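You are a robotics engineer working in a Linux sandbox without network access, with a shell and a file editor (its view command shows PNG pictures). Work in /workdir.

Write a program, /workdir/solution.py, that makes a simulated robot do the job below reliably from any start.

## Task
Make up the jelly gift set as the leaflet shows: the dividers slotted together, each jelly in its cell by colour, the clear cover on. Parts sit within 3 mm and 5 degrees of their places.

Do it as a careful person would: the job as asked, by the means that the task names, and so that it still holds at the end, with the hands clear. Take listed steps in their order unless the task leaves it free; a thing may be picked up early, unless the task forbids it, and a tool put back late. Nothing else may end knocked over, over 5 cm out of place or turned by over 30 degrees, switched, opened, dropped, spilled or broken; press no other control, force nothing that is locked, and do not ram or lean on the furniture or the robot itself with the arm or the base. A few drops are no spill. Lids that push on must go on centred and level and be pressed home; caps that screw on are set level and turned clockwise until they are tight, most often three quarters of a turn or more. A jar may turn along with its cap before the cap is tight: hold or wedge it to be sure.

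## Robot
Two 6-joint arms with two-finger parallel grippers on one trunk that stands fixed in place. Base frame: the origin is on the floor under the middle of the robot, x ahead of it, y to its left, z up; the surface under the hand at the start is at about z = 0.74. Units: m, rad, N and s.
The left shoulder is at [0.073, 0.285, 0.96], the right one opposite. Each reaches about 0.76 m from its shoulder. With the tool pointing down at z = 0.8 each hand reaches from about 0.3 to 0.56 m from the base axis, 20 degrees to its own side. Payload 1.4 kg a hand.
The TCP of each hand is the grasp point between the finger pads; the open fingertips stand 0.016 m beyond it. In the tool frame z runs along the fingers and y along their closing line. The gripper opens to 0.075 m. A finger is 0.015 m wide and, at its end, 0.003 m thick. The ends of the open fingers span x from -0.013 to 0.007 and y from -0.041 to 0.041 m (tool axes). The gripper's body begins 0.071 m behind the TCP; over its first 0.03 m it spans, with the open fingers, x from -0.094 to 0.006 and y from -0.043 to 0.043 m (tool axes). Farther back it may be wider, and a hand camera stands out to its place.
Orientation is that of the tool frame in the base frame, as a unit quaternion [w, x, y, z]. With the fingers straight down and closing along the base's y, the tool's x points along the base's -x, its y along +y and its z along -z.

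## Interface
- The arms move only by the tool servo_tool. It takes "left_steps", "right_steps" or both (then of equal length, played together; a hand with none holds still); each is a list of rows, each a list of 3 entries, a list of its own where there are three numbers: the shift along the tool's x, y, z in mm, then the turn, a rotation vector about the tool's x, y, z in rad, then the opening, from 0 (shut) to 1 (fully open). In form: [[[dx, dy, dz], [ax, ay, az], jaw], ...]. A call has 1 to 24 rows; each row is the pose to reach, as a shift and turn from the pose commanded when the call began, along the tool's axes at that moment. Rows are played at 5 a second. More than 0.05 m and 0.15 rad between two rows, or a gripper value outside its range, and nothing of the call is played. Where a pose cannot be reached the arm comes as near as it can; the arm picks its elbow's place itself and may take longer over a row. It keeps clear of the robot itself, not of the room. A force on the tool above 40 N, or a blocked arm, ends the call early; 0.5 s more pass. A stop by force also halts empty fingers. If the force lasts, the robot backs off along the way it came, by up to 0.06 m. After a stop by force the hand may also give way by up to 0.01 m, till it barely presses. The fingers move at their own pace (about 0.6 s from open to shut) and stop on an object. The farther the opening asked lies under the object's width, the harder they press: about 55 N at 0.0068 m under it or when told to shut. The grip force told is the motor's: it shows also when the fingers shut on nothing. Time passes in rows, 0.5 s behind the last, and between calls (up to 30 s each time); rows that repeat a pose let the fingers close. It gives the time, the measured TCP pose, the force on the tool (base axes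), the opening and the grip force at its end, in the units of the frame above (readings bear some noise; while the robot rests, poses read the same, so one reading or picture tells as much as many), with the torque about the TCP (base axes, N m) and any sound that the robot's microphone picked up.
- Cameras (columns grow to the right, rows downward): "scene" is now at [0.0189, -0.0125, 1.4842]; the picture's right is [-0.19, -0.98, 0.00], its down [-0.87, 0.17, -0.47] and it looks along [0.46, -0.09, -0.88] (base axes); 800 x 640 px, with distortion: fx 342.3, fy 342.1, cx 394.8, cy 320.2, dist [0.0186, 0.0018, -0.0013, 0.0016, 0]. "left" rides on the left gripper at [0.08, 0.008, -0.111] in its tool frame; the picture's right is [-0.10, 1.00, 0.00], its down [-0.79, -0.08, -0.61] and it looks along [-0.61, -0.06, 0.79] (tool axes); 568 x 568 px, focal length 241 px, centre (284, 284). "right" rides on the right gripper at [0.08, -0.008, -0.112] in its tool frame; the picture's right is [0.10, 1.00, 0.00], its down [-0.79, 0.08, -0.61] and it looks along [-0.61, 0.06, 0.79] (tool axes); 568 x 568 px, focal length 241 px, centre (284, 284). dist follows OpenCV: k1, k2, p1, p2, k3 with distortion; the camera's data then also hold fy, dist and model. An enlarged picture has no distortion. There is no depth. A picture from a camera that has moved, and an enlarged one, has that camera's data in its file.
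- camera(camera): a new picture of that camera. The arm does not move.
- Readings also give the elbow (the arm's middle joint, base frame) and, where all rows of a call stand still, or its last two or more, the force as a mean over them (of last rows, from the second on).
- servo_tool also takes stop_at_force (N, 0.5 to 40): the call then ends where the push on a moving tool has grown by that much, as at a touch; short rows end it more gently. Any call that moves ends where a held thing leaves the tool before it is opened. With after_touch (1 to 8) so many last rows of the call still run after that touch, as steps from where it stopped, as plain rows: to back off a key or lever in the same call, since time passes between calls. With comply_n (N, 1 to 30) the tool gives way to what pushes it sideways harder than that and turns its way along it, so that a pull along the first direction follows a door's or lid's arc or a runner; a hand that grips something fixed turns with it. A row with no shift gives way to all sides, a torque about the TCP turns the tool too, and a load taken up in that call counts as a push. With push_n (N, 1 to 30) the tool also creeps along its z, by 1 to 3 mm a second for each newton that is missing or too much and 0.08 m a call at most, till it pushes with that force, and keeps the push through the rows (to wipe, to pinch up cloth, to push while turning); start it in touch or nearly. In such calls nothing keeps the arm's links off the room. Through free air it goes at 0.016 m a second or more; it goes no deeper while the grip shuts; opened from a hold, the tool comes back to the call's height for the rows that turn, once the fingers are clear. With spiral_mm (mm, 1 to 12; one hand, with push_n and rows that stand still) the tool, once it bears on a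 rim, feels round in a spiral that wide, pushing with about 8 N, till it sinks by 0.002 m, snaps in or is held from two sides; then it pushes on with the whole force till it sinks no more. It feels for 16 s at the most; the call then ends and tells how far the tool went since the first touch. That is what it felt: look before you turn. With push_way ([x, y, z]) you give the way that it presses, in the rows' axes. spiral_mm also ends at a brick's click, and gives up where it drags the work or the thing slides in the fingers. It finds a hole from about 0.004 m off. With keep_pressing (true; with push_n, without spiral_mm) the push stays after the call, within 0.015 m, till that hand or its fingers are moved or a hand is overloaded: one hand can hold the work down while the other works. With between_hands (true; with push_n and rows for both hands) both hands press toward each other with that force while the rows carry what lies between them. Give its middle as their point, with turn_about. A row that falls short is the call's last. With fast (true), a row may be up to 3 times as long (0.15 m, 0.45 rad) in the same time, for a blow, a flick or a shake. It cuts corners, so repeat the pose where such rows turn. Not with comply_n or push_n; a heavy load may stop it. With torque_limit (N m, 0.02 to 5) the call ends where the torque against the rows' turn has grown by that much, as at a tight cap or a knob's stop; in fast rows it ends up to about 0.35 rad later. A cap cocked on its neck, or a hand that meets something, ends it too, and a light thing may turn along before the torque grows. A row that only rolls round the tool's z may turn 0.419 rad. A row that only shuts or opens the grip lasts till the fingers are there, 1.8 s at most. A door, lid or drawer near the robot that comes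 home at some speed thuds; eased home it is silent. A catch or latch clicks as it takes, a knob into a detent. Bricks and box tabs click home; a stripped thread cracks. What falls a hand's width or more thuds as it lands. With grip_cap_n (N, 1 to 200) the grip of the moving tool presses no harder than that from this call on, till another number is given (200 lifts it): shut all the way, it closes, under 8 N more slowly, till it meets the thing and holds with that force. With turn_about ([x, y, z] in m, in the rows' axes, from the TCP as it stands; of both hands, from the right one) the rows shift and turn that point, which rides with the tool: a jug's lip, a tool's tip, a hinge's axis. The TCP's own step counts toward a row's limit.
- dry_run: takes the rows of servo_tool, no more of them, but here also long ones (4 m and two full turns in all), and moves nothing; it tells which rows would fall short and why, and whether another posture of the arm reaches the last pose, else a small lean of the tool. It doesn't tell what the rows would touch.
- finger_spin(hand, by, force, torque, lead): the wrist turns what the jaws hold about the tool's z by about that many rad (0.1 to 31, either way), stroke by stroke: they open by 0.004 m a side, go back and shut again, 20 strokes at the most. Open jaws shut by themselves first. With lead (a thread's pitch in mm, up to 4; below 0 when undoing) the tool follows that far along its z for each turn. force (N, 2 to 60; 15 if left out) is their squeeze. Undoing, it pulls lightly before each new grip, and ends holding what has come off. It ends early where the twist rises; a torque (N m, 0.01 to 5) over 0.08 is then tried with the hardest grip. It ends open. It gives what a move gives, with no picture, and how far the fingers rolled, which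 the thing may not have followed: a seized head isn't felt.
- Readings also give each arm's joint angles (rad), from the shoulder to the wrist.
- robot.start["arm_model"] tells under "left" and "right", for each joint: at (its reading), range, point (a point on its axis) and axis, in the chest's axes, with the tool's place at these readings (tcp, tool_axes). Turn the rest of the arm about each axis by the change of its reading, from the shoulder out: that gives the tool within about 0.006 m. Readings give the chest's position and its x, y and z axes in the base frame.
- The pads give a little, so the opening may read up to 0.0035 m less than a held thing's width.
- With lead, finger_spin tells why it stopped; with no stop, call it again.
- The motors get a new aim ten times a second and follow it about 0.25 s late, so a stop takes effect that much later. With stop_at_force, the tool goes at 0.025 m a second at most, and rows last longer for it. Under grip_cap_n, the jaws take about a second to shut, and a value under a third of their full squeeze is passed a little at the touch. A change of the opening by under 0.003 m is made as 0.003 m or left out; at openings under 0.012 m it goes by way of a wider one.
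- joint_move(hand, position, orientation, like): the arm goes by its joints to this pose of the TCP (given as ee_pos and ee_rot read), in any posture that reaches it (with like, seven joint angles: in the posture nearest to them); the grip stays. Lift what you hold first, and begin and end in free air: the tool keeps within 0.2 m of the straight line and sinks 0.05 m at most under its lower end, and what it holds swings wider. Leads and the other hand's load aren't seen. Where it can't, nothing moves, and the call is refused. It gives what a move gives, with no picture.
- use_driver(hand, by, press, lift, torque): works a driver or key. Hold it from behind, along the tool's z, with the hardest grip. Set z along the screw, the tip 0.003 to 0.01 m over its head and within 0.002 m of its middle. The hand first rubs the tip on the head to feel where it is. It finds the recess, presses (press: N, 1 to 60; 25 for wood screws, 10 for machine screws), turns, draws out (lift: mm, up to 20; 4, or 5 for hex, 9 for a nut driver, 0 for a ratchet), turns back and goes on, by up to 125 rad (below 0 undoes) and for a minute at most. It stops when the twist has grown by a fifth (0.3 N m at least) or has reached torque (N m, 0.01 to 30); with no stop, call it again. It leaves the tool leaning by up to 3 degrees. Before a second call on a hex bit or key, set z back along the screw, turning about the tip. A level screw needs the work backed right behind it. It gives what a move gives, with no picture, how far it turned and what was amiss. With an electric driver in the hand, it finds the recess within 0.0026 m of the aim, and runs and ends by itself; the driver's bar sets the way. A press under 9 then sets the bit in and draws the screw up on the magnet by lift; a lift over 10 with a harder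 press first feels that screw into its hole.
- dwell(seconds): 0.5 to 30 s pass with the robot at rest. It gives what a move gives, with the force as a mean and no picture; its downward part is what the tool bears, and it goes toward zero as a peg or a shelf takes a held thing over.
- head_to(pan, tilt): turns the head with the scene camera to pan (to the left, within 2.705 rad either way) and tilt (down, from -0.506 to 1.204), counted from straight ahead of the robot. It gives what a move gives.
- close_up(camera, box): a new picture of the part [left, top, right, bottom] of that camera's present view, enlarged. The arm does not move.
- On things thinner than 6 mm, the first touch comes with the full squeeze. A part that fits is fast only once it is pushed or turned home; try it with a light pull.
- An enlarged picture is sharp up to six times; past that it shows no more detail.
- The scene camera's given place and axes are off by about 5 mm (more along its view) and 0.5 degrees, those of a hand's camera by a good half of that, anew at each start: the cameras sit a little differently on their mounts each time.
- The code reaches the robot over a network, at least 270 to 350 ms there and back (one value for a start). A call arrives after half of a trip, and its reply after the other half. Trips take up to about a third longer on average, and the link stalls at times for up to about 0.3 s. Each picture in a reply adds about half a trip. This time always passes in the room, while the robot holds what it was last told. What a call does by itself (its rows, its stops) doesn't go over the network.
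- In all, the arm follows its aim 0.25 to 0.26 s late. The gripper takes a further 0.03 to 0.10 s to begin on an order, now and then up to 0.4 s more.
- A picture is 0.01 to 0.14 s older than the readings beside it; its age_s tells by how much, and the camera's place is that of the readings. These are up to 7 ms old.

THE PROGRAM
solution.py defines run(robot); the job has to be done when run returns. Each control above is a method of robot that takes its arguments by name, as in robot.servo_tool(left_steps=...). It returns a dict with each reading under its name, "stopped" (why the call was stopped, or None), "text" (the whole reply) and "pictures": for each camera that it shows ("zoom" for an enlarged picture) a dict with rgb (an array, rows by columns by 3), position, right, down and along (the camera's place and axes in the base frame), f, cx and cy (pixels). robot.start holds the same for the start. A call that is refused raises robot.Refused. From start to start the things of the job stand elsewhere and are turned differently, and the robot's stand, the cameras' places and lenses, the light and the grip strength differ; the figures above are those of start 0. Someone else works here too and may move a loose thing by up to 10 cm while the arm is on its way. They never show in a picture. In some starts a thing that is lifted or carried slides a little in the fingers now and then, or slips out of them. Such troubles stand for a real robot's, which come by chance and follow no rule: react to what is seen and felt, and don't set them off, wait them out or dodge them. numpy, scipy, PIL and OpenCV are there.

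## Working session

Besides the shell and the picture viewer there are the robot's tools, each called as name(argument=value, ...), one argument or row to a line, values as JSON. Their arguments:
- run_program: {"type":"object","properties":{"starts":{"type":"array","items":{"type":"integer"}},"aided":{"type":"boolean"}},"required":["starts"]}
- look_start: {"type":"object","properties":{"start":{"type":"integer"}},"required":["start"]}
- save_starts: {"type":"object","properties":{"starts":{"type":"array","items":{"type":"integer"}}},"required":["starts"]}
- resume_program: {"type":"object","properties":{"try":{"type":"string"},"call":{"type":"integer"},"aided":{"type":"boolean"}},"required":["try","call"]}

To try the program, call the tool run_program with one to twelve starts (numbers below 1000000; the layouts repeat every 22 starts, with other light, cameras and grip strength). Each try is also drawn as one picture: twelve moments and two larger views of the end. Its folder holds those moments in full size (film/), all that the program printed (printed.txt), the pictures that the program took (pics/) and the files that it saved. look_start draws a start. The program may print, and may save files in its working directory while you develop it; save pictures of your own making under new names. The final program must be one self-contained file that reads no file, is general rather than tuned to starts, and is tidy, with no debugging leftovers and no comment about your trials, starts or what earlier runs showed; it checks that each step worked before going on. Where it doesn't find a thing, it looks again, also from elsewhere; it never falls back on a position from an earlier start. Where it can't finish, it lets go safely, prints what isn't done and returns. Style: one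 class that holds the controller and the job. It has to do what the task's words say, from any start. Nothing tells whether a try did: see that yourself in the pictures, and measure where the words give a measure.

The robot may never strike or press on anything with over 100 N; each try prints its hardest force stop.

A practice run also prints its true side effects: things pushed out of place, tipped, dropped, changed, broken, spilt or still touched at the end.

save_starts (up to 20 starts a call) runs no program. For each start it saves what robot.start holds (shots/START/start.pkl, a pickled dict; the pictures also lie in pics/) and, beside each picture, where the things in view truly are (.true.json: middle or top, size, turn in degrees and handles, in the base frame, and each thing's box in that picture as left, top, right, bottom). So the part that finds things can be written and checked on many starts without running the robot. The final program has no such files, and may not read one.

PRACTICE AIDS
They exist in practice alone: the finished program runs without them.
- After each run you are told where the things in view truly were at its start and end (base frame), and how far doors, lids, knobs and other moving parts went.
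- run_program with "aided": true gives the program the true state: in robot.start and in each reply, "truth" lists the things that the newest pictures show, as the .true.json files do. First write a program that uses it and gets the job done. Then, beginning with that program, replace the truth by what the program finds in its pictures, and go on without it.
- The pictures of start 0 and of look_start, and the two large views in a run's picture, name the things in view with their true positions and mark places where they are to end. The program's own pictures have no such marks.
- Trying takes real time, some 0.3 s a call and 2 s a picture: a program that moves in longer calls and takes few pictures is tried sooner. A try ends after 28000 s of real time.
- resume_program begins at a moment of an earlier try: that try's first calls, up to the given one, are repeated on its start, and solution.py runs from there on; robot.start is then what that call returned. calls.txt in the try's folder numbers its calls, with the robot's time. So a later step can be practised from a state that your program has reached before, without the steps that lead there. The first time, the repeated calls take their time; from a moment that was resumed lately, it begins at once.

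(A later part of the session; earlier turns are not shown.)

```bash
cd /workdir; cat src/3_* src/4_*
```

```text
# ---------------------------------------------------------------- matching edges

LUMA_CHROMA = np.array([[0.2, 0.2, 0.2], [0.7, 0.0, -0.7], [-0.5, 1.0, -0.5]]) / TABLE_RGB
COMPASS = np.array([(np.cos(a), np.sin(a)) for a in np.arange(8) * np.pi / 4])
HORIZON = np.array([2, 4, 7, 11, 16, 23, 32, 45, 62]) * 1e-3


def pixels(view, points):
    """Where points in the camera's axes lie in its picture."""
    return view.centre + view.f * points[..., :2] / np.maximum(points[..., 2:], 1e-3)


def cast(eye, targets, bodies, shrink=0.0):
    """Follows rays from the eye through the targets into bodies, each (model, pose).

    Gives the depth of the first hit, as a share of the way to the target, its colour and
    normal, and whether it lies behind glass."""
    rays = targets - eye
    depth = (TABLE - 0.003 - eye[2]) / np.minimum(rays[:, 2], -1e-3)
    colour, facing = np.tile(TABLE_RGB, (len(rays), 1)), np.tile((0.0, 0.0, 1.0), (len(rays), 1))
    directions, glass = unit(rays), np.full(len(rays), np.inf)
    for shape, T in bodies:
        to_middle = moved(T, shape.middle) - eye
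        near = np.nonzero(np.linalg.norm(np.cross(directions, to_middle), axis=1) < shape.radius)[0]
        if not len(near):
            continue
        normals = shape.planes[:, :3] @ T[:3, :3].T
        rate = (normals @ rays[near].T + 1e-12).astype(np.float32)
        along = (normals @ (T[:3, 3] - eye) - shape.planes[:, 3] - shrink).astype(np.float32)[:, None] / rate
        entry = np.where(rate < 0, along, -np.inf)
        enter = np.maximum.reduceat(entry, shape.first)
        leave = np.minimum.reduceat(np.where(rate > 0, along, np.inf), shape.first)
        enter[(enter >= leave) | (enter < 0)] = np.inf
        glass[near] = np.minimum(glass[near], enter[shape.clear].min(0, initial=np.inf))
        enter[shape.clear] = np.inf
        hit = np.nonzero(enter.min(0) < depth[near])[0]
        solid, ray = enter[:, hit].argmin(0), near[hit]
        face = np.where(shape.owner[:, None] == solid, entry[:, hit], -np.inf).argmax(0)
        depth[ray], colour[ray], facing[ray] = enter[solid, hit], shape.colours[solid], normals[face]
    return depth, colour, facing, glass < (np.minimum(depth, 1) if shrink else depth)


def appearance(eye, targets, bodies, heights):
    """The colours seen toward the targets. A surface is the darker, the less of the sky it sees."""
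    depth, colour, facing, veiled = cast(eye, targets, bodies)
    points = eye + depth[:, None] * (targets - eye) + 0.0025 * facing
    around = height_at(heights, *(points[:, k, None, None] + np.outer(COMPASS[:, k], HORIZON) for k in (0, 1)))
    level = np.maximum(points[:, 2] - 0.012 * (facing[:, 2] < 0.5) * (points[:, 2] < TABLE + 0.035), TABLE + FLOOR)
    horizon = np.arctan(((around - level[:, None, None]) / HORIZON).max(2).clip(0))
    sky = facing[:, 2:] * np.cos(horizon) ** 2 + facing[:, :2] @ COMPASS.T * (np.pi / 2 - horizon - np.sin(2 * horizon) / 2)
    openness = np.minimum(sky.clip(0).mean(1) / (0.5 + 0.5 * facing[:, 2].clip(-0.5)), 1)
    darkest = np.where((colour == TABLE_RGB).all(1), 0.7, 0.34)
    colour *= ((0.87 + 0.1 * facing[:, 2]) * (darkest + (1 - darkest) * openness ** 2.5))[:, None]
    return colour + 0.32 * veiled[:, None] * (GLASS - colour)


def expected_edges(view, camera, shape, T, others, heights):
    """The points on a thing's edges that should show, with the change of colour across them."""
    eye, bodies = camera[:3, 3], [(shape, T), *others]
    points = moved(T, shape.points)
    across = np.cross(shape.tangents @ T[:3, :3].T, unit(points - eye))
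    local = moved(inverse(camera), points)
    spots = pixels(view, local)
    inside = (spots > 4).all(1) & (spots < view.size - 5).all(1) & (local[:, 2] > 0.02)
    chosen = np.nonzero(inside & (np.linalg.norm(across, axis=1) > 0.3))[0]
    depth, _, _, veiled = cast(eye, points[chosen], bodies, 1e-4)
    chosen = chosen[(depth > 1) & ~(veiled & shape.clear.any())]
    aside = unit(across[chosen]) * 3e-4
    sides = appearance(eye, np.vstack([points[chosen] + aside, points[chosen] - aside]), bodies, heights)
    contrast = np.subtract(*np.split(sides, 2)) @ LUMA_CHROMA.T
    clear = np.nan_to_num(np.linalg.norm(contrast, axis=1)) > 0.045
    chosen, aside, contrast = chosen[clear], aside[clear], contrast[clear]
    spots = spots[chosen]
    tangent = unit(pixels(view, moved(inverse(camera) @ T, (shape.points + 1e-4 * shape.tangents)[chosen])) - spots)
    normal = tangent[:, ::-1] * (1, -1)
    normal *= np.sign(((pixels(view, moved(inverse(camera), points[chosen] + aside)) - spots) * normal).sum(1))[:, None]
    x, y, z = local[chosen].T
    gain = np.c_[normal, -(normal[:, 0] * x + normal[:, 1] * y) / z] * (view.f / z)[:, None]
    gain = gain @ camera[:3, :3].T @ T[:3, :3]
    return Record(spots=spots, normal=normal, contrast=contrast, points=shape.points[chosen],
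                  jacobian=np.c_[gain, np.cross(shape.points[chosen], gain)])


def edge_candidates(view, edges, reach):
    """Along each point's normal, the offsets and strengths of the best fitting colour steps."""
    offsets = np.arange(-np.ceil(reach) - 1, np.ceil(reach) + 1.1, 0.5)
    line = edges.spots[:, None] + edges.normal[:, None] * offsets[:, None]
    tangent = (edges.normal[:, ::-1] * (1, -1))[:, None]
    profile = sum(cv2.remap(view.channels, (line + k * tangent).astype(np.float32), None, cv2.INTER_CUBIC,
                            borderMode=cv2.BORDER_REPLICATE) for k in (-1.5, 0, 1.5)) / 3
    change = (profile[:, 2:] - profile[:, :-2]) * 2.5
    response = np.maximum((change * unit(edges.contrast)[:, None]).sum(2), 1e-9)
    likeness = response / (np.linalg.norm(change, axis=2) + 1e-6)
    wanted = 0.015 + 0.2 * np.linalg.norm(edges.contrast, axis=1)[:, None]
    strength = (response ** 2 / (response ** 2 + wanted ** 2) * likeness ** 2)[:, 1:-1]
    before, here, after = response[:, :-2], response[:, 1:-1], response[:, 2:]
    strength *= (here > before) & (here >= after)
    place = offsets[2:-2] + 0.25 * (before - after) / np.minimum(before - 2 * here + after, -1e-9)
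    best = np.argsort(-strength, axis=1)[:, :int(2 + reach / 10)]
    return np.take_along_axis(place, best, 1), np.take_along_axis(strength, best, 1)


def align(view, edges, mean, root, spread):
    """Finds the step of a thing's pose that lays its edges best on the picture's.

    The prior is mean + root @ (unit noise). The search begins at many steps, drawn spread
    times as widely as the prior. Gives what the picture says of the step in information form."""
    J = edges.jacobian @ root
    width = np.percentile(np.linalg.norm(J, axis=1), 90) * spread
    places, strengths = edge_candidates(view, edges, np.clip(3 * width, 3, 90))
    prior = np.linalg.solve(root, mean)
    steps = np.random.default_rng(0).normal(size=(int(np.clip(12 * width, 1, 96)), 6)) * spread
    steps[0] = 0
    worth = min(0.5, 40 / len(J))
    blurs = np.geomspace(max(0.6 * width, 1.0), 0.7, 5 + int(3 * np.log1p(width)))
    for blur in blurs:
        misses = places - (steps @ J.T)[:, :, None]
        weights = strengths * np.exp(-0.5 * np.minimum((misses / blur) ** 2, 60))
        found = weights.sum(2)
        weights /= found[:, :, None] + 0.15
        gains = weights.sum(2) * worth / blur ** 2
        pull = (weights * places).sum(2) @ J * worth / blur ** 2 + prior
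        steps = np.linalg.solve((J.T * gains[:, None]) @ J + np.eye(6), pull[..., None])[..., 0]
    best = np.argmax(worth * np.log1p(found / 0.15).sum(1) - 0.25 * ((steps - prior) ** 2).sum(1))
    return Record(information=(edges.jacobian.T * gains[best]) @ edges.jacobian, found=found[best] > 0.2,
                  pull=np.linalg.solve(root.T, pull[best] - prior), width=width)


def view_of(picture):
    """A picture with its camera's stated pose and with the colour channels used for matching."""
    U, _, V = np.linalg.svd(np.array([picture["right"], picture["down"], picture["along"]]).T)
    rgb = np.asarray(picture["rgb"], np.float32)
    return Record(rgb=rgb, stated=pose(picture["position"], U @ V), f=picture["f"],
                  centre=np.array([picture["cx"], picture["cy"]]), size=np.array(rgb.shape[1::-1]),
                  channels=cv2.GaussianBlur(rgb @ LUMA_CHROMA.T.astype(np.float32), (0, 0), 0.7))


# ---------------------------------------------------------------- searching the table

CELL = 0.002
GRID = np.stack(np.meshgrid(np.arange(0.15, 0.95, CELL), np.arange(-0.72, 0.6, CELL), indexing="ij"), -1)
BARE_TABLE = np.full(GRID.shape[:2], TABLE, np.float32)
TINTS = {"table": TABLE_RGB, "shadow": 0.72 * TABLE_RGB, "floor": (60, 68, 48), "wood": (167, 145, 109),
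         "shaded wood": (125, 100, 64), "long": (55, 46, 37), "short": (91, 57, 36), "rack": (91, 68, 44),
         "bow": (166, 137, 71), **JELLY_RGB}
# For each kind: its tints, and the height, half length and half width of the patch that it makes.
PATCHES = {"tray": (("wood", "shaded wood", "bow"), 0.018, 0.119, 0.093),
           "cover": (("red", "bow"), 0.052, 0.007, 0.090),
           "short rack": (("rack", "short", "long"), 0.012, 0.062, 0.054),
           "long rack": (("rack", "short", "long"), 0.012, 0.062, 0.036),
           "long": (("long",), 0.025, 0.109, 0.005),
           "short": (("short",), 0.025, 0.082, 0.005),
           **{colour: ((colour,), JELLY_HEIGHT, 0.0225, 0.0225) for colour in JELLY_RGB}}


def from_above(image, view, camera, height):
    """Lays a picture on a level plane over the table; 0 where the plane is out of view."""
    points = np.dstack([GRID, np.full(GRID.shape[:2], TABLE + height)])
    return cv2.remap(image, pixels(view, moved(inverse(camera), points)).astype(np.float32), None, cv2.INTER_LINEAR)


def tints_of(view):
    """For each tint, how well each pixel has it, with the table taken for the white balance."""
    samples = view.rgb[::4, ::4].reshape(-1, 3)
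    grey = samples[np.ptp(samples, axis=1) <= np.maximum(0.27 * samples.max(1), np.ptp(samples, axis=1).min())]
    white = np.median(grey[grey.sum(1) >= 0.7 * np.percentile(grey.sum(1), 90)], axis=0) + 1
    axes = np.array([[0.15, 0.15, 0.15], [0.7, 0.0, -0.7], [-0.7, 1.4, -0.7]])
    seen, known = ((np.log(np.maximum(rgb, 0.2) + 0.3) @ axes.T).astype(np.float32)
                   for rgb in (cv2.GaussianBlur(view.rgb, (0, 0), 1.0) / white, list(TINTS.values()) / TABLE_RGB))
    scores = (2 * seen @ known.T - (known ** 2).sum(1)) / (2 * 0.04 ** 2)
    weights = np.exp(scores - scores.max(2, keepdims=True))
    return dict(zip(TINTS, np.moveaxis(weights / weights.sum(2, keepdims=True), 2, 0)))


def patches(kind, sights, count):
    """The most likely places (x, y, yaw) of a kind of thing in sights, each (view, camera, tints)."""
    names, height, length, width = PATCHES[kind]
    image = np.max([from_above(sum(tints[name] for name in names), view, camera, height)
                    for view, camera, tints in sights], axis=0)
    steps = np.arange(-(reach := int((np.hypot(length, width) + 0.02) / CELL)), reach + 1) * CELL
    x, y = np.meshgrid(steps, steps, indexing="ij")
    yaws = np.radians(np.arange(0, 1 if kind in JELLY_RGB else 180, 3))
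    scores = []
    for yaw in yaws:
        along, across = x * np.cos(yaw) + y * np.sin(yaw), y * np.cos(yaw) - x * np.sin(yaw)
        beyond = np.hypot(x, y) - length if kind in JELLY_RGB else np.maximum(abs(along) - length, abs(across) - width)
        inside, around = (beyond > -0.014) & (beyond < 0), (beyond > 0.003) & (beyond < 0.012)
        scores.append(cv2.filter2D(image, -1, inside / inside.sum() - around / around.sum(),
                                   borderType=cv2.BORDER_CONSTANT))
    best, yaw = np.max(scores, axis=0), yaws[np.argmax(scores, axis=0)]
    peaks = (best == ndimage.maximum_filter(best, 17)) & (best > 0.2)
    return np.c_[GRID[peaks], yaw[peaks]][np.argsort(-best[peaks])[:count]]


def ground_from(sights, bodies):
    """The height of what is not part of the job: the leaflet, other goods, the table's edge."""
    seen, bare, printed = np.zeros((3, *GRID.shape[:2]), bool)
    for view, camera, tints in sights:
        known = np.zeros(view.rgb.shape[:2], np.uint8)
        for shape, T in bodies:
            outline = pixels(view, moved(inverse(camera) @ T, np.vstack(shape.corners)))
            cv2.fillConvexPoly(known, cv2.convexHull(outline.astype(np.int32)), 1)
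        known = cv2.dilate(known, np.ones((15, 15))) > 0
        grey = np.log(cv2.GaussianBlur(view.rgb.mean(2), (0, 0), 0.6) + 10)
        lines = cv2.morphologyEx(grey, cv2.MORPH_BLACKHAT, np.ones((5, 5))) > 0.06
        paper = cv2.dilate(tints["table"], np.ones((25, 25))) > 0.8
        for total, image in ((seen, np.ones_like(known)), (bare, known | (tints["table"] + tints["shadow"] > 0.5)),
                             (printed, ndimage.maximum_filter(lines & paper & ~known, 3))):
            total |= from_above(image.astype(np.uint8), view, camera, 0.0) > 0
    ground = np.where(ndimage.binary_opening(~(seen & bare), iterations=3), TABLE + 0.02, TABLE).astype(np.float32)
    printed = ndimage.binary_opening(ndimage.binary_closing(printed, iterations=9), iterations=9)
    sheets, count = ndimage.label(printed)
    for sheet in (sheets == k + 1 for k in range(count)):
        if sheet.sum() * CELL ** 2 > 0.008:
            foot = cv2.fillConvexPoly(np.zeros(sheet.shape, np.uint8),
                                      cv2.convexHull(np.argwhere(sheet)[:, ::-1].astype(np.int32)), 1)
            behind = np.cumsum(np.maximum.accumulate(cv2.dilate(foot, np.ones((9, 9))), axis=0), axis=0)
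            ground = np.maximum(ground, (TABLE + np.minimum(1.3 * CELL * behind, 0.25)).astype(np.float32))
    return ground
```

```bash
cd /workdir; cat src/5_* src/6_*
```

```text
# ---------------------------------------------------------------- grasps and room for them

CLEARANCES = ((1, np.inf), (2, 4.0), (4, 1.5), (8, 0.4))  # mm, and the cost of having less
HOVER = 0.04


def height_map(ground, bodies):
    """The top of whatever stands on the table, at each millimetre."""
    heights = np.zeros(np.multiply(ground.shape, 2), np.float32)
    solids = [moved(T, corners) for shape, T in bodies for corners in shape.corners]
    for corners in sorted(solids, key=lambda corners: corners[:, 2].max()):
        outline = cv2.convexHull(((corners[:, :2] - GRID[0, 0]) * 16000)[:, ::-1].astype(np.int32))
        cv2.fillConvexPoly(heights, outline, corners[:, 2].max(), shift=4)
    return np.maximum(heights, cv2.resize(ground, heights.shape[::-1], interpolation=cv2.INTER_NEAREST))


def widened(heights, mm):
    return cv2.dilate(heights, cv2.getStructuringElement(cv2.MORPH_ELLIPSE, (2 * mm + 1,) * 2))


def height_at(heights, x, y):
    rows = np.clip((x - GRID[0, 0, 0]) * 1000 + 0.5, 0, heights.shape[0] - 1).astype(int)
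    columns = np.clip((y - GRID[0, 0, 1]) * 1000 + 0.5, 0, heights.shape[1] - 1).astype(int)
    return heights[rows, columns]


def depth_in(heights, poses, points):
    """For each pose, how deep the deepest of its points lies under the heights."""
    x, y, z = np.moveaxis(poses[:, :3, :3].astype(np.float32) @ points.T.astype(np.float32)
                          + poses[:, :3, 3:].astype(np.float32), 1, 0)
    return (height_at(heights, x, y) - z).max(1)


@cache
def gripper_points(width):
    """Points on the outside of the fingers, the gripper's body and its camera."""
    points = []
    for z in (*range(16, -12, -3), *range(-14, -64, -8)):
        back = np.interp(z, (-63, -35, 2, 16), (-80, -42.7, -16.5, -6.6))
        thick = np.interp(z, (-63, -5, 2, 16), (27, 7, 5.35, 2.8))
        points += [(x, side * (500 * width + y), z) for x in np.linspace(back, 6, 6) for y in (0, thick) for side in (-1, 1)]
    points += box(np.linspace(-94, 6, 8), np.linspace(-43, 43, 7), (-68,))
    points += box((6,), np.linspace(-43, 43, 7), np.linspace(-130, -80, 4))
    points += box(np.linspace(16, 76, 6), (-15, 0, 15), (-119,))
    camera = moved(pose((88, 0, -122), rotation((0, -0.656, 0))), box((-11, 0, 11), (-19, -6, 6, 19), (-11, 0, 11)))
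    return np.vstack([points, camera]) * 1e-3


def grasp_set(holds, turns, opening, release):
    """The grasps of a thing that looks the same in so many turns, and how much wider the fingers open.

    Each hold is (spot on the thing, that spot on the tool, width, heading, tilt in degrees, cost)."""
    spots, pads, widths, headings, tilts, costs = map(np.array, zip(*holds))
    tools = [tool_pose(spot, heading, np.radians(tilt)) @ pose(-pad)
             for spot, pad, heading, tilt in zip(spots, pads, headings, tilts)]
    return Record(tools=np.array(tools), widths=widths, costs=costs + (tilts / 40) ** 2, opening=opening, release=release,
                  turns=np.array([upright(0, 0, 0, 2 * np.pi * k / turns) for k in range(turns)]))


def divider_grasps(offsets):
    return grasp_set([((x, 0, 0.021), PAD, 0.003, 0, tilt, (x / 0.05) ** 2)
                      for x in offsets for tilt in range(-30, 56, 5)], 2, 0.014, 0.011)


PAD = (0, 0, 0.009)
WALL_SPOTS = [*product((-0.081, -0.027, 0.027, 0.081), (-0.083, 0.083), (0, np.pi)),
              *product((-0.11, 0.11), (-0.054, 0, 0.054), (-np.pi / 2, np.pi / 2))]
GRASPS = {"long": divider_grasps((-0.081, -0.054, -0.027, 0, 0.027, 0.054)),
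          "short": divider_grasps((-0.054, 0, 0.054)),
          "cover": grasp_set([((0, 0, z), PAD, width, heading, tilt, cost) for tilt in range(-20, 61, 5) for z, width, heading, cost
                              in ((0.0625, 0.0134, 0, 0), (0.064, 0.046, np.pi / 2, 1.5))], 2, 0.016, 0.014),
          "tray": grasp_set([((x, y, 0.027), PAD, 0.007, heading, tilt, 0)
                             for x, y, heading in WALL_SPOTS for tilt in range(0, 51, 10)], 1, 0.014, 0.012),
          **dict.fromkeys(JELLY_RGB, grasp_set([((0, 0, 0.0435), (-0.002, 0, 0.005), 0.045, 0, tilt, 0)
                                                for tilt in range(0, 61, 5)], 48, 0.011, 0.006))}


def footprint(shape):
    """Points all over the ground that a thing needs."""
    xs, ys = (np.linspace(-half, half, int(half / 0.004) + 2) for half in shape.high[:2])
    return np.array(box(xs, ys, (0.0,)))


def room_cost(levels, tools, width):
    """What it costs in clearance to have the gripper at each of these poses."""
    costs, tight = np.zeros(len(tools)), np.arange(len(tools))
    for (mm, cost), heights in zip(CLEARANCES[::-1], levels[::-1]):
        tight = tight[depth_in(heights, tools[tight], gripper_points(round(width, 4))) > -0.0005 * mm]
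        costs[tight] = cost
    return costs


def places():
    """The leaflet's steps, each a list of places in the tray."""
    def place(kind, x, y, yaw=0.0):
        return Record(kind=kind, T=upright(x * PITCH, y * PITCH, FLOOR, yaw))

    return [[place("long", 0, y) for y in (0.5, -0.5)],
            [place("short", x, 0, np.pi / 2) for x in (-1, 0, 1)],
            *([place(colour, column - 1.5, 1 - row) for column, colour in enumerate(colours)]
              for row, colours in enumerate(PATTERN)),
            [place("cover", 0, 0)]]


# ---------------------------------------------------------------- the controller and the job

SCENE_ERROR = np.array([0.005, 0.005, 0.008, 0.009, 0.009, 0.009])
MOUNT_ERROR = np.array([0.003, 0.003, 0.003, 0.005, 0.005, 0.005])
SHOULDER_ERROR = np.array([0.002, 0.002, 0.002, 0.005, 0.005, 0.005])
LINK_ERROR = np.array([0.0007, 0.0007, 0.0007, 0.003, 0.003, 0.003])
JOINT_OFFSET = np.array([0.015, 0.015, 0.02, 0.035, 0.035, 0.035])
JOINT_PLAY = np.array([0.0014, 0.0005, 0.0004, 0.0008, 0.0008, 0.0008])
JOINT_SAG = np.array([0.0, 0.015, 0.015, 0.015, 0.015, 0.0])
SUPPORT, DOUBT = 0.45, 0.25  # shares of a thing's edges: enough to learn from, too few to be there
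FIT = 0.7  # share of the allowed error within which a part counts as in its place
EASY, DETOUR_COST = 9.0, 1.0
PARTS = {"tray": 1, "cover": 1, "short rack": 1, "long rack": 1, "short": 3, "long": 2, **dict.fromkeys(JELLY_RGB, 2)}
OPEN, TOUCH = 0.075, 25
PARKED = {"left": tool_pose((0.25, 0.45, 0.98), 0.65), "right": tool_pose((0.16, -0.54, 0.98), -1.1)}
TRAINING = ((0.0, 0.1, 0.92), (0.6, 0.35, 0.9), (-0.7, 0.35, 0.89), (0.0, 0.7, 0.88))  # turn, tilt, height
FINGERTIP_BOX = [195, 235, 375, 345]
GRIPPED = np.array([0.0006, 0.0002, 0.0006, 0.003, 0.004, 0.003])
SLIDE = np.array([0.003, 0.0, 0.003, 0.0, 0.04, 0.0])
SLOTTED = np.array([0.0004, 0.0004, 0.0015, 0.015, 0.015, 0.003])
STOOD = np.array([0.002, 0.002, 0.0003, 0.01, 0.01, 0.001])


def require(condition, trouble):
    if not condition:
        raise RuntimeError(trouble)


def flat(shift, turn):
    """The uncertainty of a thing that stands on something level."""
    return np.array([shift, shift, 1e-4, 3e-4, 3e-4, turn])


class GiftSet:
    """Drives the robot and does the job."""

    def __init__(self, robot):
        self.robot = robot
        self.mean, self.covariance = np.zeros(0), np.zeros((0, 0))
        self.scene_states = self.new_states(SCENE_ERROR)
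        self.arms = {hand: self.new_arm(hand) for hand in SIDE}
        self.roster = [self.new_thing(kind) for kind, count in PARTS.items() for _ in range(count)]
        self.tray, self.steps = self.roster[0], places()
        self.ground = BARE_TABLE
        self.head = view_of(robot.start["pictures"]["scene"])
        self.note(robot.start)
        for hand, arm in self.arms.items():
            arm.command, arm.camera = arm.read, inverse(arm.read) @ view_of(robot.start["pictures"][hand]).stated

    @property
    def things(self):
        return [thing for thing in self.roster if thing.found]

    def bodies(self, without=None):
        return [(thing.shape, self.where(thing)) for thing in self.things if thing is not without]

    def holder(self, thing):
        return next((arm for arm in self.arms.values() if arm.held is thing), None)

    # ------------------------------------------------------------ the filter

    def new_states(self, sigmas):
        states = len(self.mean) + np.arange(len(sigmas))
        self.mean, self.covariance = np.pad(self.mean, (0, len(states))), np.pad(self.covariance, (0, len(states)))
        self.covariance[states, states] = np.square(sigmas)
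        return states

    def new_arm(self, hand):
        """An arm whose links, joints and camera all lie a little off from what is read."""
        links = [self.new_states(np.r_[LINK_ERROR, offset, play, sag])
                 for offset, play, sag in zip(JOINT_OFFSET, JOINT_PLAY, JOINT_SAG)]
        return Record(hand=hand, kind="arm", q=np.zeros(6), jaw=1.0, moves=5, held=None, parked=False, trained=False,
                      links=links, offsets=np.array(links)[:, 6], play=np.array(links)[:, 7],
                      base=self.new_states(SHOULDER_ERROR), mount=self.new_states(MOUNT_ERROR))

    def new_thing(self, kind, parent=None, T=upright(0, 0, 0, -0.9)):
        return Record(kind=kind, shape=SHAPES[kind], parent=parent, T=T, found=False, support=None,
                      states=self.new_states(np.full(6, 1e-4)))

    def restate(self, thing, T, sigmas, parent=None):
        """Forgets where a thing was: it is now at about T, and rides on the parent."""
        thing.parent, thing.T = parent, inverse(self.where(parent)) @ T
        self.mean[thing.states] = self.covariance[thing.states] = self.covariance[:, thing.states] = 0
        self.loosen(thing, sigmas)

    def loosen(self, thing, sigmas):
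        """Allows that a thing has moved. For a held thing, the sigmas are about the tool's axes."""
        root = (adjoint(inverse(thing.T)) if self.holder(thing) else np.eye(6)) * sigmas
        self.covariance[np.ix_(thing.states, thing.states)] += root @ root.T

    def note(self, reply):
        """Takes in the readings of a reply. A joint that has moved lies anew in its play."""
        for hand, arm in self.arms.items():
            if hand + "_ee_pos" not in reply:
                continue
            q = np.delete(reply[hand + "_joint angles"], 2)
            kept = 0.9 * np.exp(-abs(q - arm.q) / 0.003)
            self.mean[arm.play] *= kept
            self.covariance[arm.play] *= kept[:, None]
            self.covariance[:, arm.play] *= kept
            self.covariance[arm.play, arm.play] += (1 - kept ** 2) * JOINT_PLAY ** 2
            w, *xyz = reply[hand + "_ee_rot"]
            turn = unit(np.array(xyz)) * 2 * np.arctan2(np.linalg.norm(xyz), w)
            arm.q, arm.read = q, pose(reply[hand + "_ee_pos"], rotation(turn))
            arm.width, arm.force = reply[hand + "_width"], np.array(reply[hand + "_contact_force"])

    def arm_chain(self, arm, q):
        """The steps from the base to the tool, each (pose, states, how the states nudge it)."""
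        links = [pose(shoulder(arm.hand)), *link_poses(arm.hand, q)]
        chain = [(links[0], arm.base, np.eye(6))]
        for k, axis in enumerate(JOINT_AXES):
            lever = np.cross(links[k + 1][:3, axis], links[-1][:3, 3] - links[k + 1][:3, 3])[2]
            effect = np.c_[np.eye(6), np.outer(np.eye(6)[3 + axis], (1, 1, lever))]
            chain.append((inverse(links[k]) @ links[k + 1], arm.links[k], effect))
        return chain + [(inverse(links[-2]) @ links[-1], [], np.zeros((6, 0)))]

    def chain(self, thing):
        if thing is None:
            return []
        if thing.kind == "arm":
            rest = inverse(link_poses(thing.hand, thing.q)[-1]) @ thing.read
            return self.arm_chain(thing, thing.q) + [(rest, [], np.zeros((6, 0)))]
        return self.chain(thing.parent) + [(thing.T, thing.states, np.eye(6))]

    @staticmethod
    def follow(chain, x):
        """The pose at a chain's end for the state x, and how a change of x steps it."""
        T, H = np.eye(4), np.zeros((6, len(x)))
        for fixed, states, effect in chain:
            link = fixed @ nudge(effect @ x[states])
            T, H = T @ link, adjoint(inverse(link)) @ H
            H[:, states] += effect
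        return T, H

    def where(self, thing):
        return self.follow(self.chain(thing), self.mean)[0]

    def eye(self, view):
        return self.follow(view.chain, self.mean)[0]

    def screens(self, view, thing):
        """What may hide a thing or lie behind it in a view."""
        bodies = self.bodies(without=thing)
        if thing.kind == "fingertips":
            return bodies
        for arm in self.arms.values():
            links = link_poses(arm.hand, arm.q)[:-1] + [self.where(arm)]
            bodies.append((gripper_model(round(arm.width, 3)), links[-1]))
            if view.arm is not arm:
                bodies += [(shape, links[k]) for k, shape in ARM_LINKS.items()]
        return bodies

    def observe(self, view, thing, spread=1.0):
        """Matches a thing in a view, and learns from it if enough of its edges are there.

        Gives the share of the edges that was found, or None if the view doesn't show the thing."""
        chain, others = self.chain(thing), self.screens(view, thing)
        standing = [other for other in (thing, *self.things) if other.kind not in ("cover", "fingertips") and not self.holder(other)]
        heights = widened(height_map(BARE_TABLE, [(other.shape, self.where(other)) for other in standing]), 1)
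        floor = np.diag(np.repeat((1e-4, 1e-4 / thing.shape.radius), 3) ** 2)
        x = self.mean
        while True:
            (camera, Hc), (T, H) = self.follow(view.chain, x), self.follow(chain, x)
            H = H - adjoint(inverse(T) @ camera) @ Hc
            cross = self.covariance @ H.T
            S, mean = H @ cross + 1e-12 * np.eye(6), H @ (self.mean - x)
            edges = expected_edges(view, camera, thing.shape, T, others, heights)
            if len(edges.spots) < 20:
                return None
            match = align(view, edges, mean, np.linalg.cholesky(S), spread)
            soften = np.linalg.inv(np.eye(6) + match.information @ floor)
            information = soften @ match.information
            gain = cross @ np.linalg.inv(np.eye(6) + information @ S)
            x = self.mean + gain @ (soften @ match.pull - information @ mean)
            if match.width < 1:
                break
            spread *= max(0.2, 0.5 / match.width)
        thing.sensitivity = edges.jacobian[match.found]
        share = np.average(match.found, weights=np.minimum(np.linalg.norm(edges.contrast, axis=1), 0.25))
        if share >= SUPPORT:
            covariance = self.covariance - gain @ information @ cross.T
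            self.mean, self.covariance = x, (covariance + covariance.T) / 2
        return share

    def observe_held(self, view, thing):
        """A held thing counts as having slid in the fingers only if that shifts its edges clearly."""
        mean, covariance = self.mean, self.covariance.copy()
        self.loosen(thing, SLIDE)
        share = self.observe(view, thing)
        if (share or 0) >= SUPPORT and np.sum(abs(thing.sensitivity @ (self.mean - mean)[thing.states]) > 2.5) > 2:
            return share
        self.mean, self.covariance = mean, covariance
        return self.observe(view, thing)
```

```bash
cd /workdir; cat src/7a_* src/7b_*
```

```text
    # ------------------------------------------------------------ looking

    def picture(self, camera, part=None):
        """A view tied to its camera. A hand's picture also tells the hand's place most exactly."""
        reply = self.robot.close_up(camera=camera, box=part) if part else self.robot.camera(camera=camera)
        view = view_of(reply["pictures"]["zoom" if part else camera])
        view.arm, view.chain = self.arms.get(camera), [(view.stated, self.scene_states, np.eye(6))]
        if view.arm:
            view.arm.read = view.stated @ inverse(view.arm.camera)
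            view.chain = self.chain(view.arm) + [(view.arm.camera, view.arm.mount, np.eye(6))]
        return view

    def overhead(self, points):
        """An enlarged picture from the head that holds these points."""
        spots = np.clip(pixels(self.head, moved(inverse(self.head.stated), points)), 0, self.head.size)
        return self.picture("scene", np.r_[spots.min(0), spots.max(0)].astype(int).tolist())

    def study(self, view):
        """Matches all things in a view, the large and near ones first, and notes their support."""
        eye = self.eye(view)[:3, 3]
        for thing in sorted(self.things, key=lambda t: np.linalg.norm(self.where(t)[:3, 3] - eye) / t.shape.radius):
            in_hand = view.arm and view.arm.held is thing
            thing.support = self.observe_held(view, thing) if in_hand else self.observe(view, thing)

    def in_tray(self, point):
        return self.tray.found and (abs(moved(inverse(self.where(self.tray)), point)[:2]) < (0.11, 0.083)).all()

    def search(self, thing, sights):
        """Tries the patches that look like a thing, and a divider's rack, until one has its edges."""
        guesses = list(patches(thing.kind, sights, 5))
        for rack in (self.where(other) for other in self.things if other.kind == thing.kind + " rack"):
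            slots = 0.036 * (np.arange(PARTS[thing.kind]) - (PARTS[thing.kind] - 1) / 2)
            guesses[:0] = [(*moved(rack, (0, y, 0))[:2], yaw_of(rack)) for y in slots]
        others = [self.where(other) for other in self.things if other.kind.split()[-1] == thing.kind.split()[-1]]
        before = yaw_of(self.where(thing))

        def taken(T):
            return any((abs((inverse(other) @ T)[:2, 3]) < thing.shape.high[:2] + 0.01).all() for other in others)

        for x, y, yaw in guesses:
            inside = self.in_tray((x, y, TABLE))
            height = FLOOR if inside else RACK_FLOOR if thing.kind in DIVIDERS else 0.0
            T = upright(x, y, TABLE + height, before + wrapped(yaw - before, np.pi))
            if taken(T):
                continue
            self.restate(thing, T, flat(0.1, 1e-3 if thing.kind in JELLY_RGB else 0.7), self.tray if inside else None)
            off_centre = [abs(pixels(view, moved(inverse(camera), T[:3, 3])) / view.size - 0.5).max()
                          for view, camera, _ in sights]
            share = self.observe(sights[np.argmin(off_centre)][0], thing, spread=0.05)
            if (share or 0) >= SUPPORT and not taken(self.where(thing)):
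                thing.found, thing.home = True, self.where(thing)
                return

    def take_stock(self, views):
        """Checks that each thing is where it was, and searches for those that are not."""
        tints = [tints_of(view) for view in views]
        for thing in self.roster:
            if thing.found and not self.holder(thing):
                self.loosen(thing, flat(0.001, 0.005))
                shares = [share for view in views if (share := self.observe(view, thing)) is not None]
                thing.found = max(shares, default=1) > DOUBT
            if not thing.found:
                self.search(thing, [(view, self.eye(view), tint) for view, tint in zip(views, tints)])
        return [(view, self.eye(view), tint) for view, tint in zip(views, tints)]

    def survey(self):
        """Takes stock with the arms out of the way."""
        for arm in self.arms.values():
            self.park(arm)
        views = [self.overhead(box((0.2, 0.82), ys, (TABLE + 0.02,))) for ys in ((-0.15, 0.47), (-0.64, -0.05))]
        self.ground = ground_from(self.take_stock(views), self.bodies())

    # ------------------------------------------------------------ choosing

    def levels(self, without):
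        heights = height_map(self.ground, self.bodies(without))
        return [widened(heights, mm) for mm, _ in CLEARANCES]

    def reach_costs(self, tools):
        """For each arm, a cost that grows toward the joints' limits, at these poses or a little above."""
        margins = np.array([[joint_margin(joints_for(hand, raised(tools, height)) - self.mean[arm.offsets])
                             for hand, arm in self.arms.items()] for height in (0, HOVER)]).min(0)
        return np.where(margins > 0.03, 0.2 / np.maximum(margins, 0.03), np.inf)

    def hold_costs(self, kind, T, levels, releasing=False):
        """By arm, grasp and turn, the cost of having the hand at a thing that stands at T."""
        grasps = GRASPS[kind]
        tools = T @ grasps.turns @ grasps.tools[:, None]
        costs = self.reach_costs(tools)
        for width in set(grasps.widths):
            chosen = np.isfinite(costs).any(0) & (grasps.widths == width)[:, None]
            costs[:, chosen] += room_cost(levels, tools[chosen], width + (grasps.release if releasing else grasps.opening))
        return costs

    def transfer(self, thing, picks, puts, goal, base=None):
        """The cheapest way to take a thing to a goal, which is given relative to a base."""
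        grasps = GRASPS[thing.kind]
        total = grasps.costs + picks.min(2) + puts.min(2)
        best = side, grasp = np.unravel_index(total.argmin(), total.shape)
        before, after = grasps.turns[picks[best].argmin()], grasps.turns[puts[best].argmin()]
        return Record(thing=thing, arm=list(self.arms.values())[side], cost=total[best], width=grasps.widths[grasp],
                      grip=before @ grasps.tools[grasp], goal=goal @ after @ inverse(before), base=base)

    def detour(self, thing, picks, puts, levels):
        """The first leg of the cheapest way by a free spot on the table, where the grasp can change."""
        yaws = (0,) if thing.kind in JELLY_RGB else np.radians(range(0, 180, 15))
        spots = np.array([upright(x, y, TABLE, yaw) for x in np.arange(0.3, 0.63, 0.02)
                          for y in np.arange(-0.5, 0.35, 0.02) for yaw in yaws])
        spots = spots[depth_in(widened(levels[-1], 6), spots, footprint(thing.shape)) < 0.001]
        best = Record(cost=np.inf)
        for spot in spots[np.random.default_rng(0).permutation(len(spots))[:80]]:
            there = self.hold_costs(thing.kind, spot, levels)
            leg = self.transfer(thing, picks, there, spot)
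            leg.cost += self.transfer(thing, there, puts, spot).cost + DETOUR_COST
            best = min(best, leg, key=lambda way: way.cost)
        return best

    def misfit(self, thing, place):
        """How far a thing is from a place, as a share of what is allowed."""
        T = inverse(self.where(self.tray) @ place.T) @ self.where(thing)
        turn = lean_of(T) if thing.kind in JELLY_RGB else np.hypot(lean_of(T), wrapped(yaw_of(T), np.pi))
        return max(np.linalg.norm(moved(T, thing.shape.middle) - thing.shape.middle) / 0.003, turn / np.radians(5))

    def seated(self, thing):
        return any(place.kind == thing.kind and self.misfit(thing, place) < FIT for step in self.steps for place in step)

    def open_places(self):
        """What is left to fill, step by step."""
        steps = [[place for place in step
                  if not any(thing.kind == place.kind and self.misfit(thing, place) < FIT for thing in self.things)]
                 for step in self.steps]
        return [step for step in steps if step]

    def way_to(self, place, detours):
        """The cheapest way to bring a fitting thing to a place. One that is nearly there goes first."""
        loose = [thing for thing in self.things if thing.kind == place.kind and not self.seated(thing)]
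        ways = [Record(cost=np.inf)]
        for thing in [thing for thing in loose if self.misfit(thing, place) < 8] or loose:
            levels = self.levels(without=thing)
            picks = self.hold_costs(thing.kind, self.where(thing), levels)
            puts = self.hold_costs(thing.kind, self.where(self.tray) @ place.T, levels, releasing=True)
            ways.append(self.transfer(thing, picks, puts, place.T, self.tray))
            if detours and thing.kind not in DIVIDERS and np.isfinite(picks.min() + puts.min()):
                ways.append(self.detour(thing, picks, puts, levels))
        return min(ways, key=lambda way: way.cost)

    def next_way(self, step):
        """Fills a step from its far end, so that the hand needn't reach over what is already in."""
        tray = self.where(self.tray)
        step = sorted(step, key=lambda place: -np.linalg.norm((tray @ place.T)[:3, 3] - shoulder("right")))
        ways = []
        for detours, place in product((False, True), step):
            ways.append(self.way_to(place, detours))
            if ways[-1].cost < EASY:
                break
        return min(ways, key=lambda way: way.cost)

    def better_stand(self):
        """A way to draw the tray a little, if the places that are left are hard to reach where it is."""
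        now, levels = self.where(self.tray), self.levels(without=self.tray)
        shifts = [(x, y) for x, y in product(np.arange(-3, 4) * 0.013, repeat=2) if np.hypot(x, y) < 0.042]
        stands = np.array([now] + [pose((x, y, 0)) @ self.tray.home @ upright(0, 0, 0, yaw)
                                   for x, y in shifts for yaw in np.radians(range(-24, 25, 8))])
        steps = np.array([step_between(now, stand) for stand in stands])
        costs = 2 + 20 * np.linalg.norm(steps[:, :2], axis=1) + 2 * abs(steps[:, 5])
        for share in (0.5, 1):
            passed = np.array([now @ nudge(share * step) for step in steps])
            costs[depth_in(levels[1], passed, footprint(self.tray.shape)) > 0.03] = np.inf
        costs[0] = 0
        for place in sum(self.open_places(), []):
            costs += np.minimum(self.place_costs(place, stands), 40) * (0.3 if place.kind in JELLY_RGB else 1)
        picks = self.hold_costs("tray", now, levels)
        for k in np.argsort(costs)[:np.sum(costs < costs[0])]:
            way = self.transfer(self.tray, picks, self.hold_costs("tray", stands[k], levels), stands[k])
            if way.cost < EASY:
                return way

    def place_costs(self, place, stands):
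        """Roughly what it would cost to fill a place, for each of these poses of the tray."""
        grasps, thinned = GRASPS[place.kind], 3 if place.kind in JELLY_RGB else 1
        tools = stands[:, None, None] @ place.T @ grasps.turns[::thinned] @ grasps.tools[:, None]
        picks = [self.hold_costs(thing.kind, self.where(thing), self.levels(thing)).min(2)[:, None] for thing in self.things
                 if thing.kind == place.kind not in JELLY_RGB and thing.parent is None]
        return np.max([(grasps.costs + pick + self.reach_costs(tools).min(3)).min((0, 2)) for pick in picks or [0]], axis=0)
```

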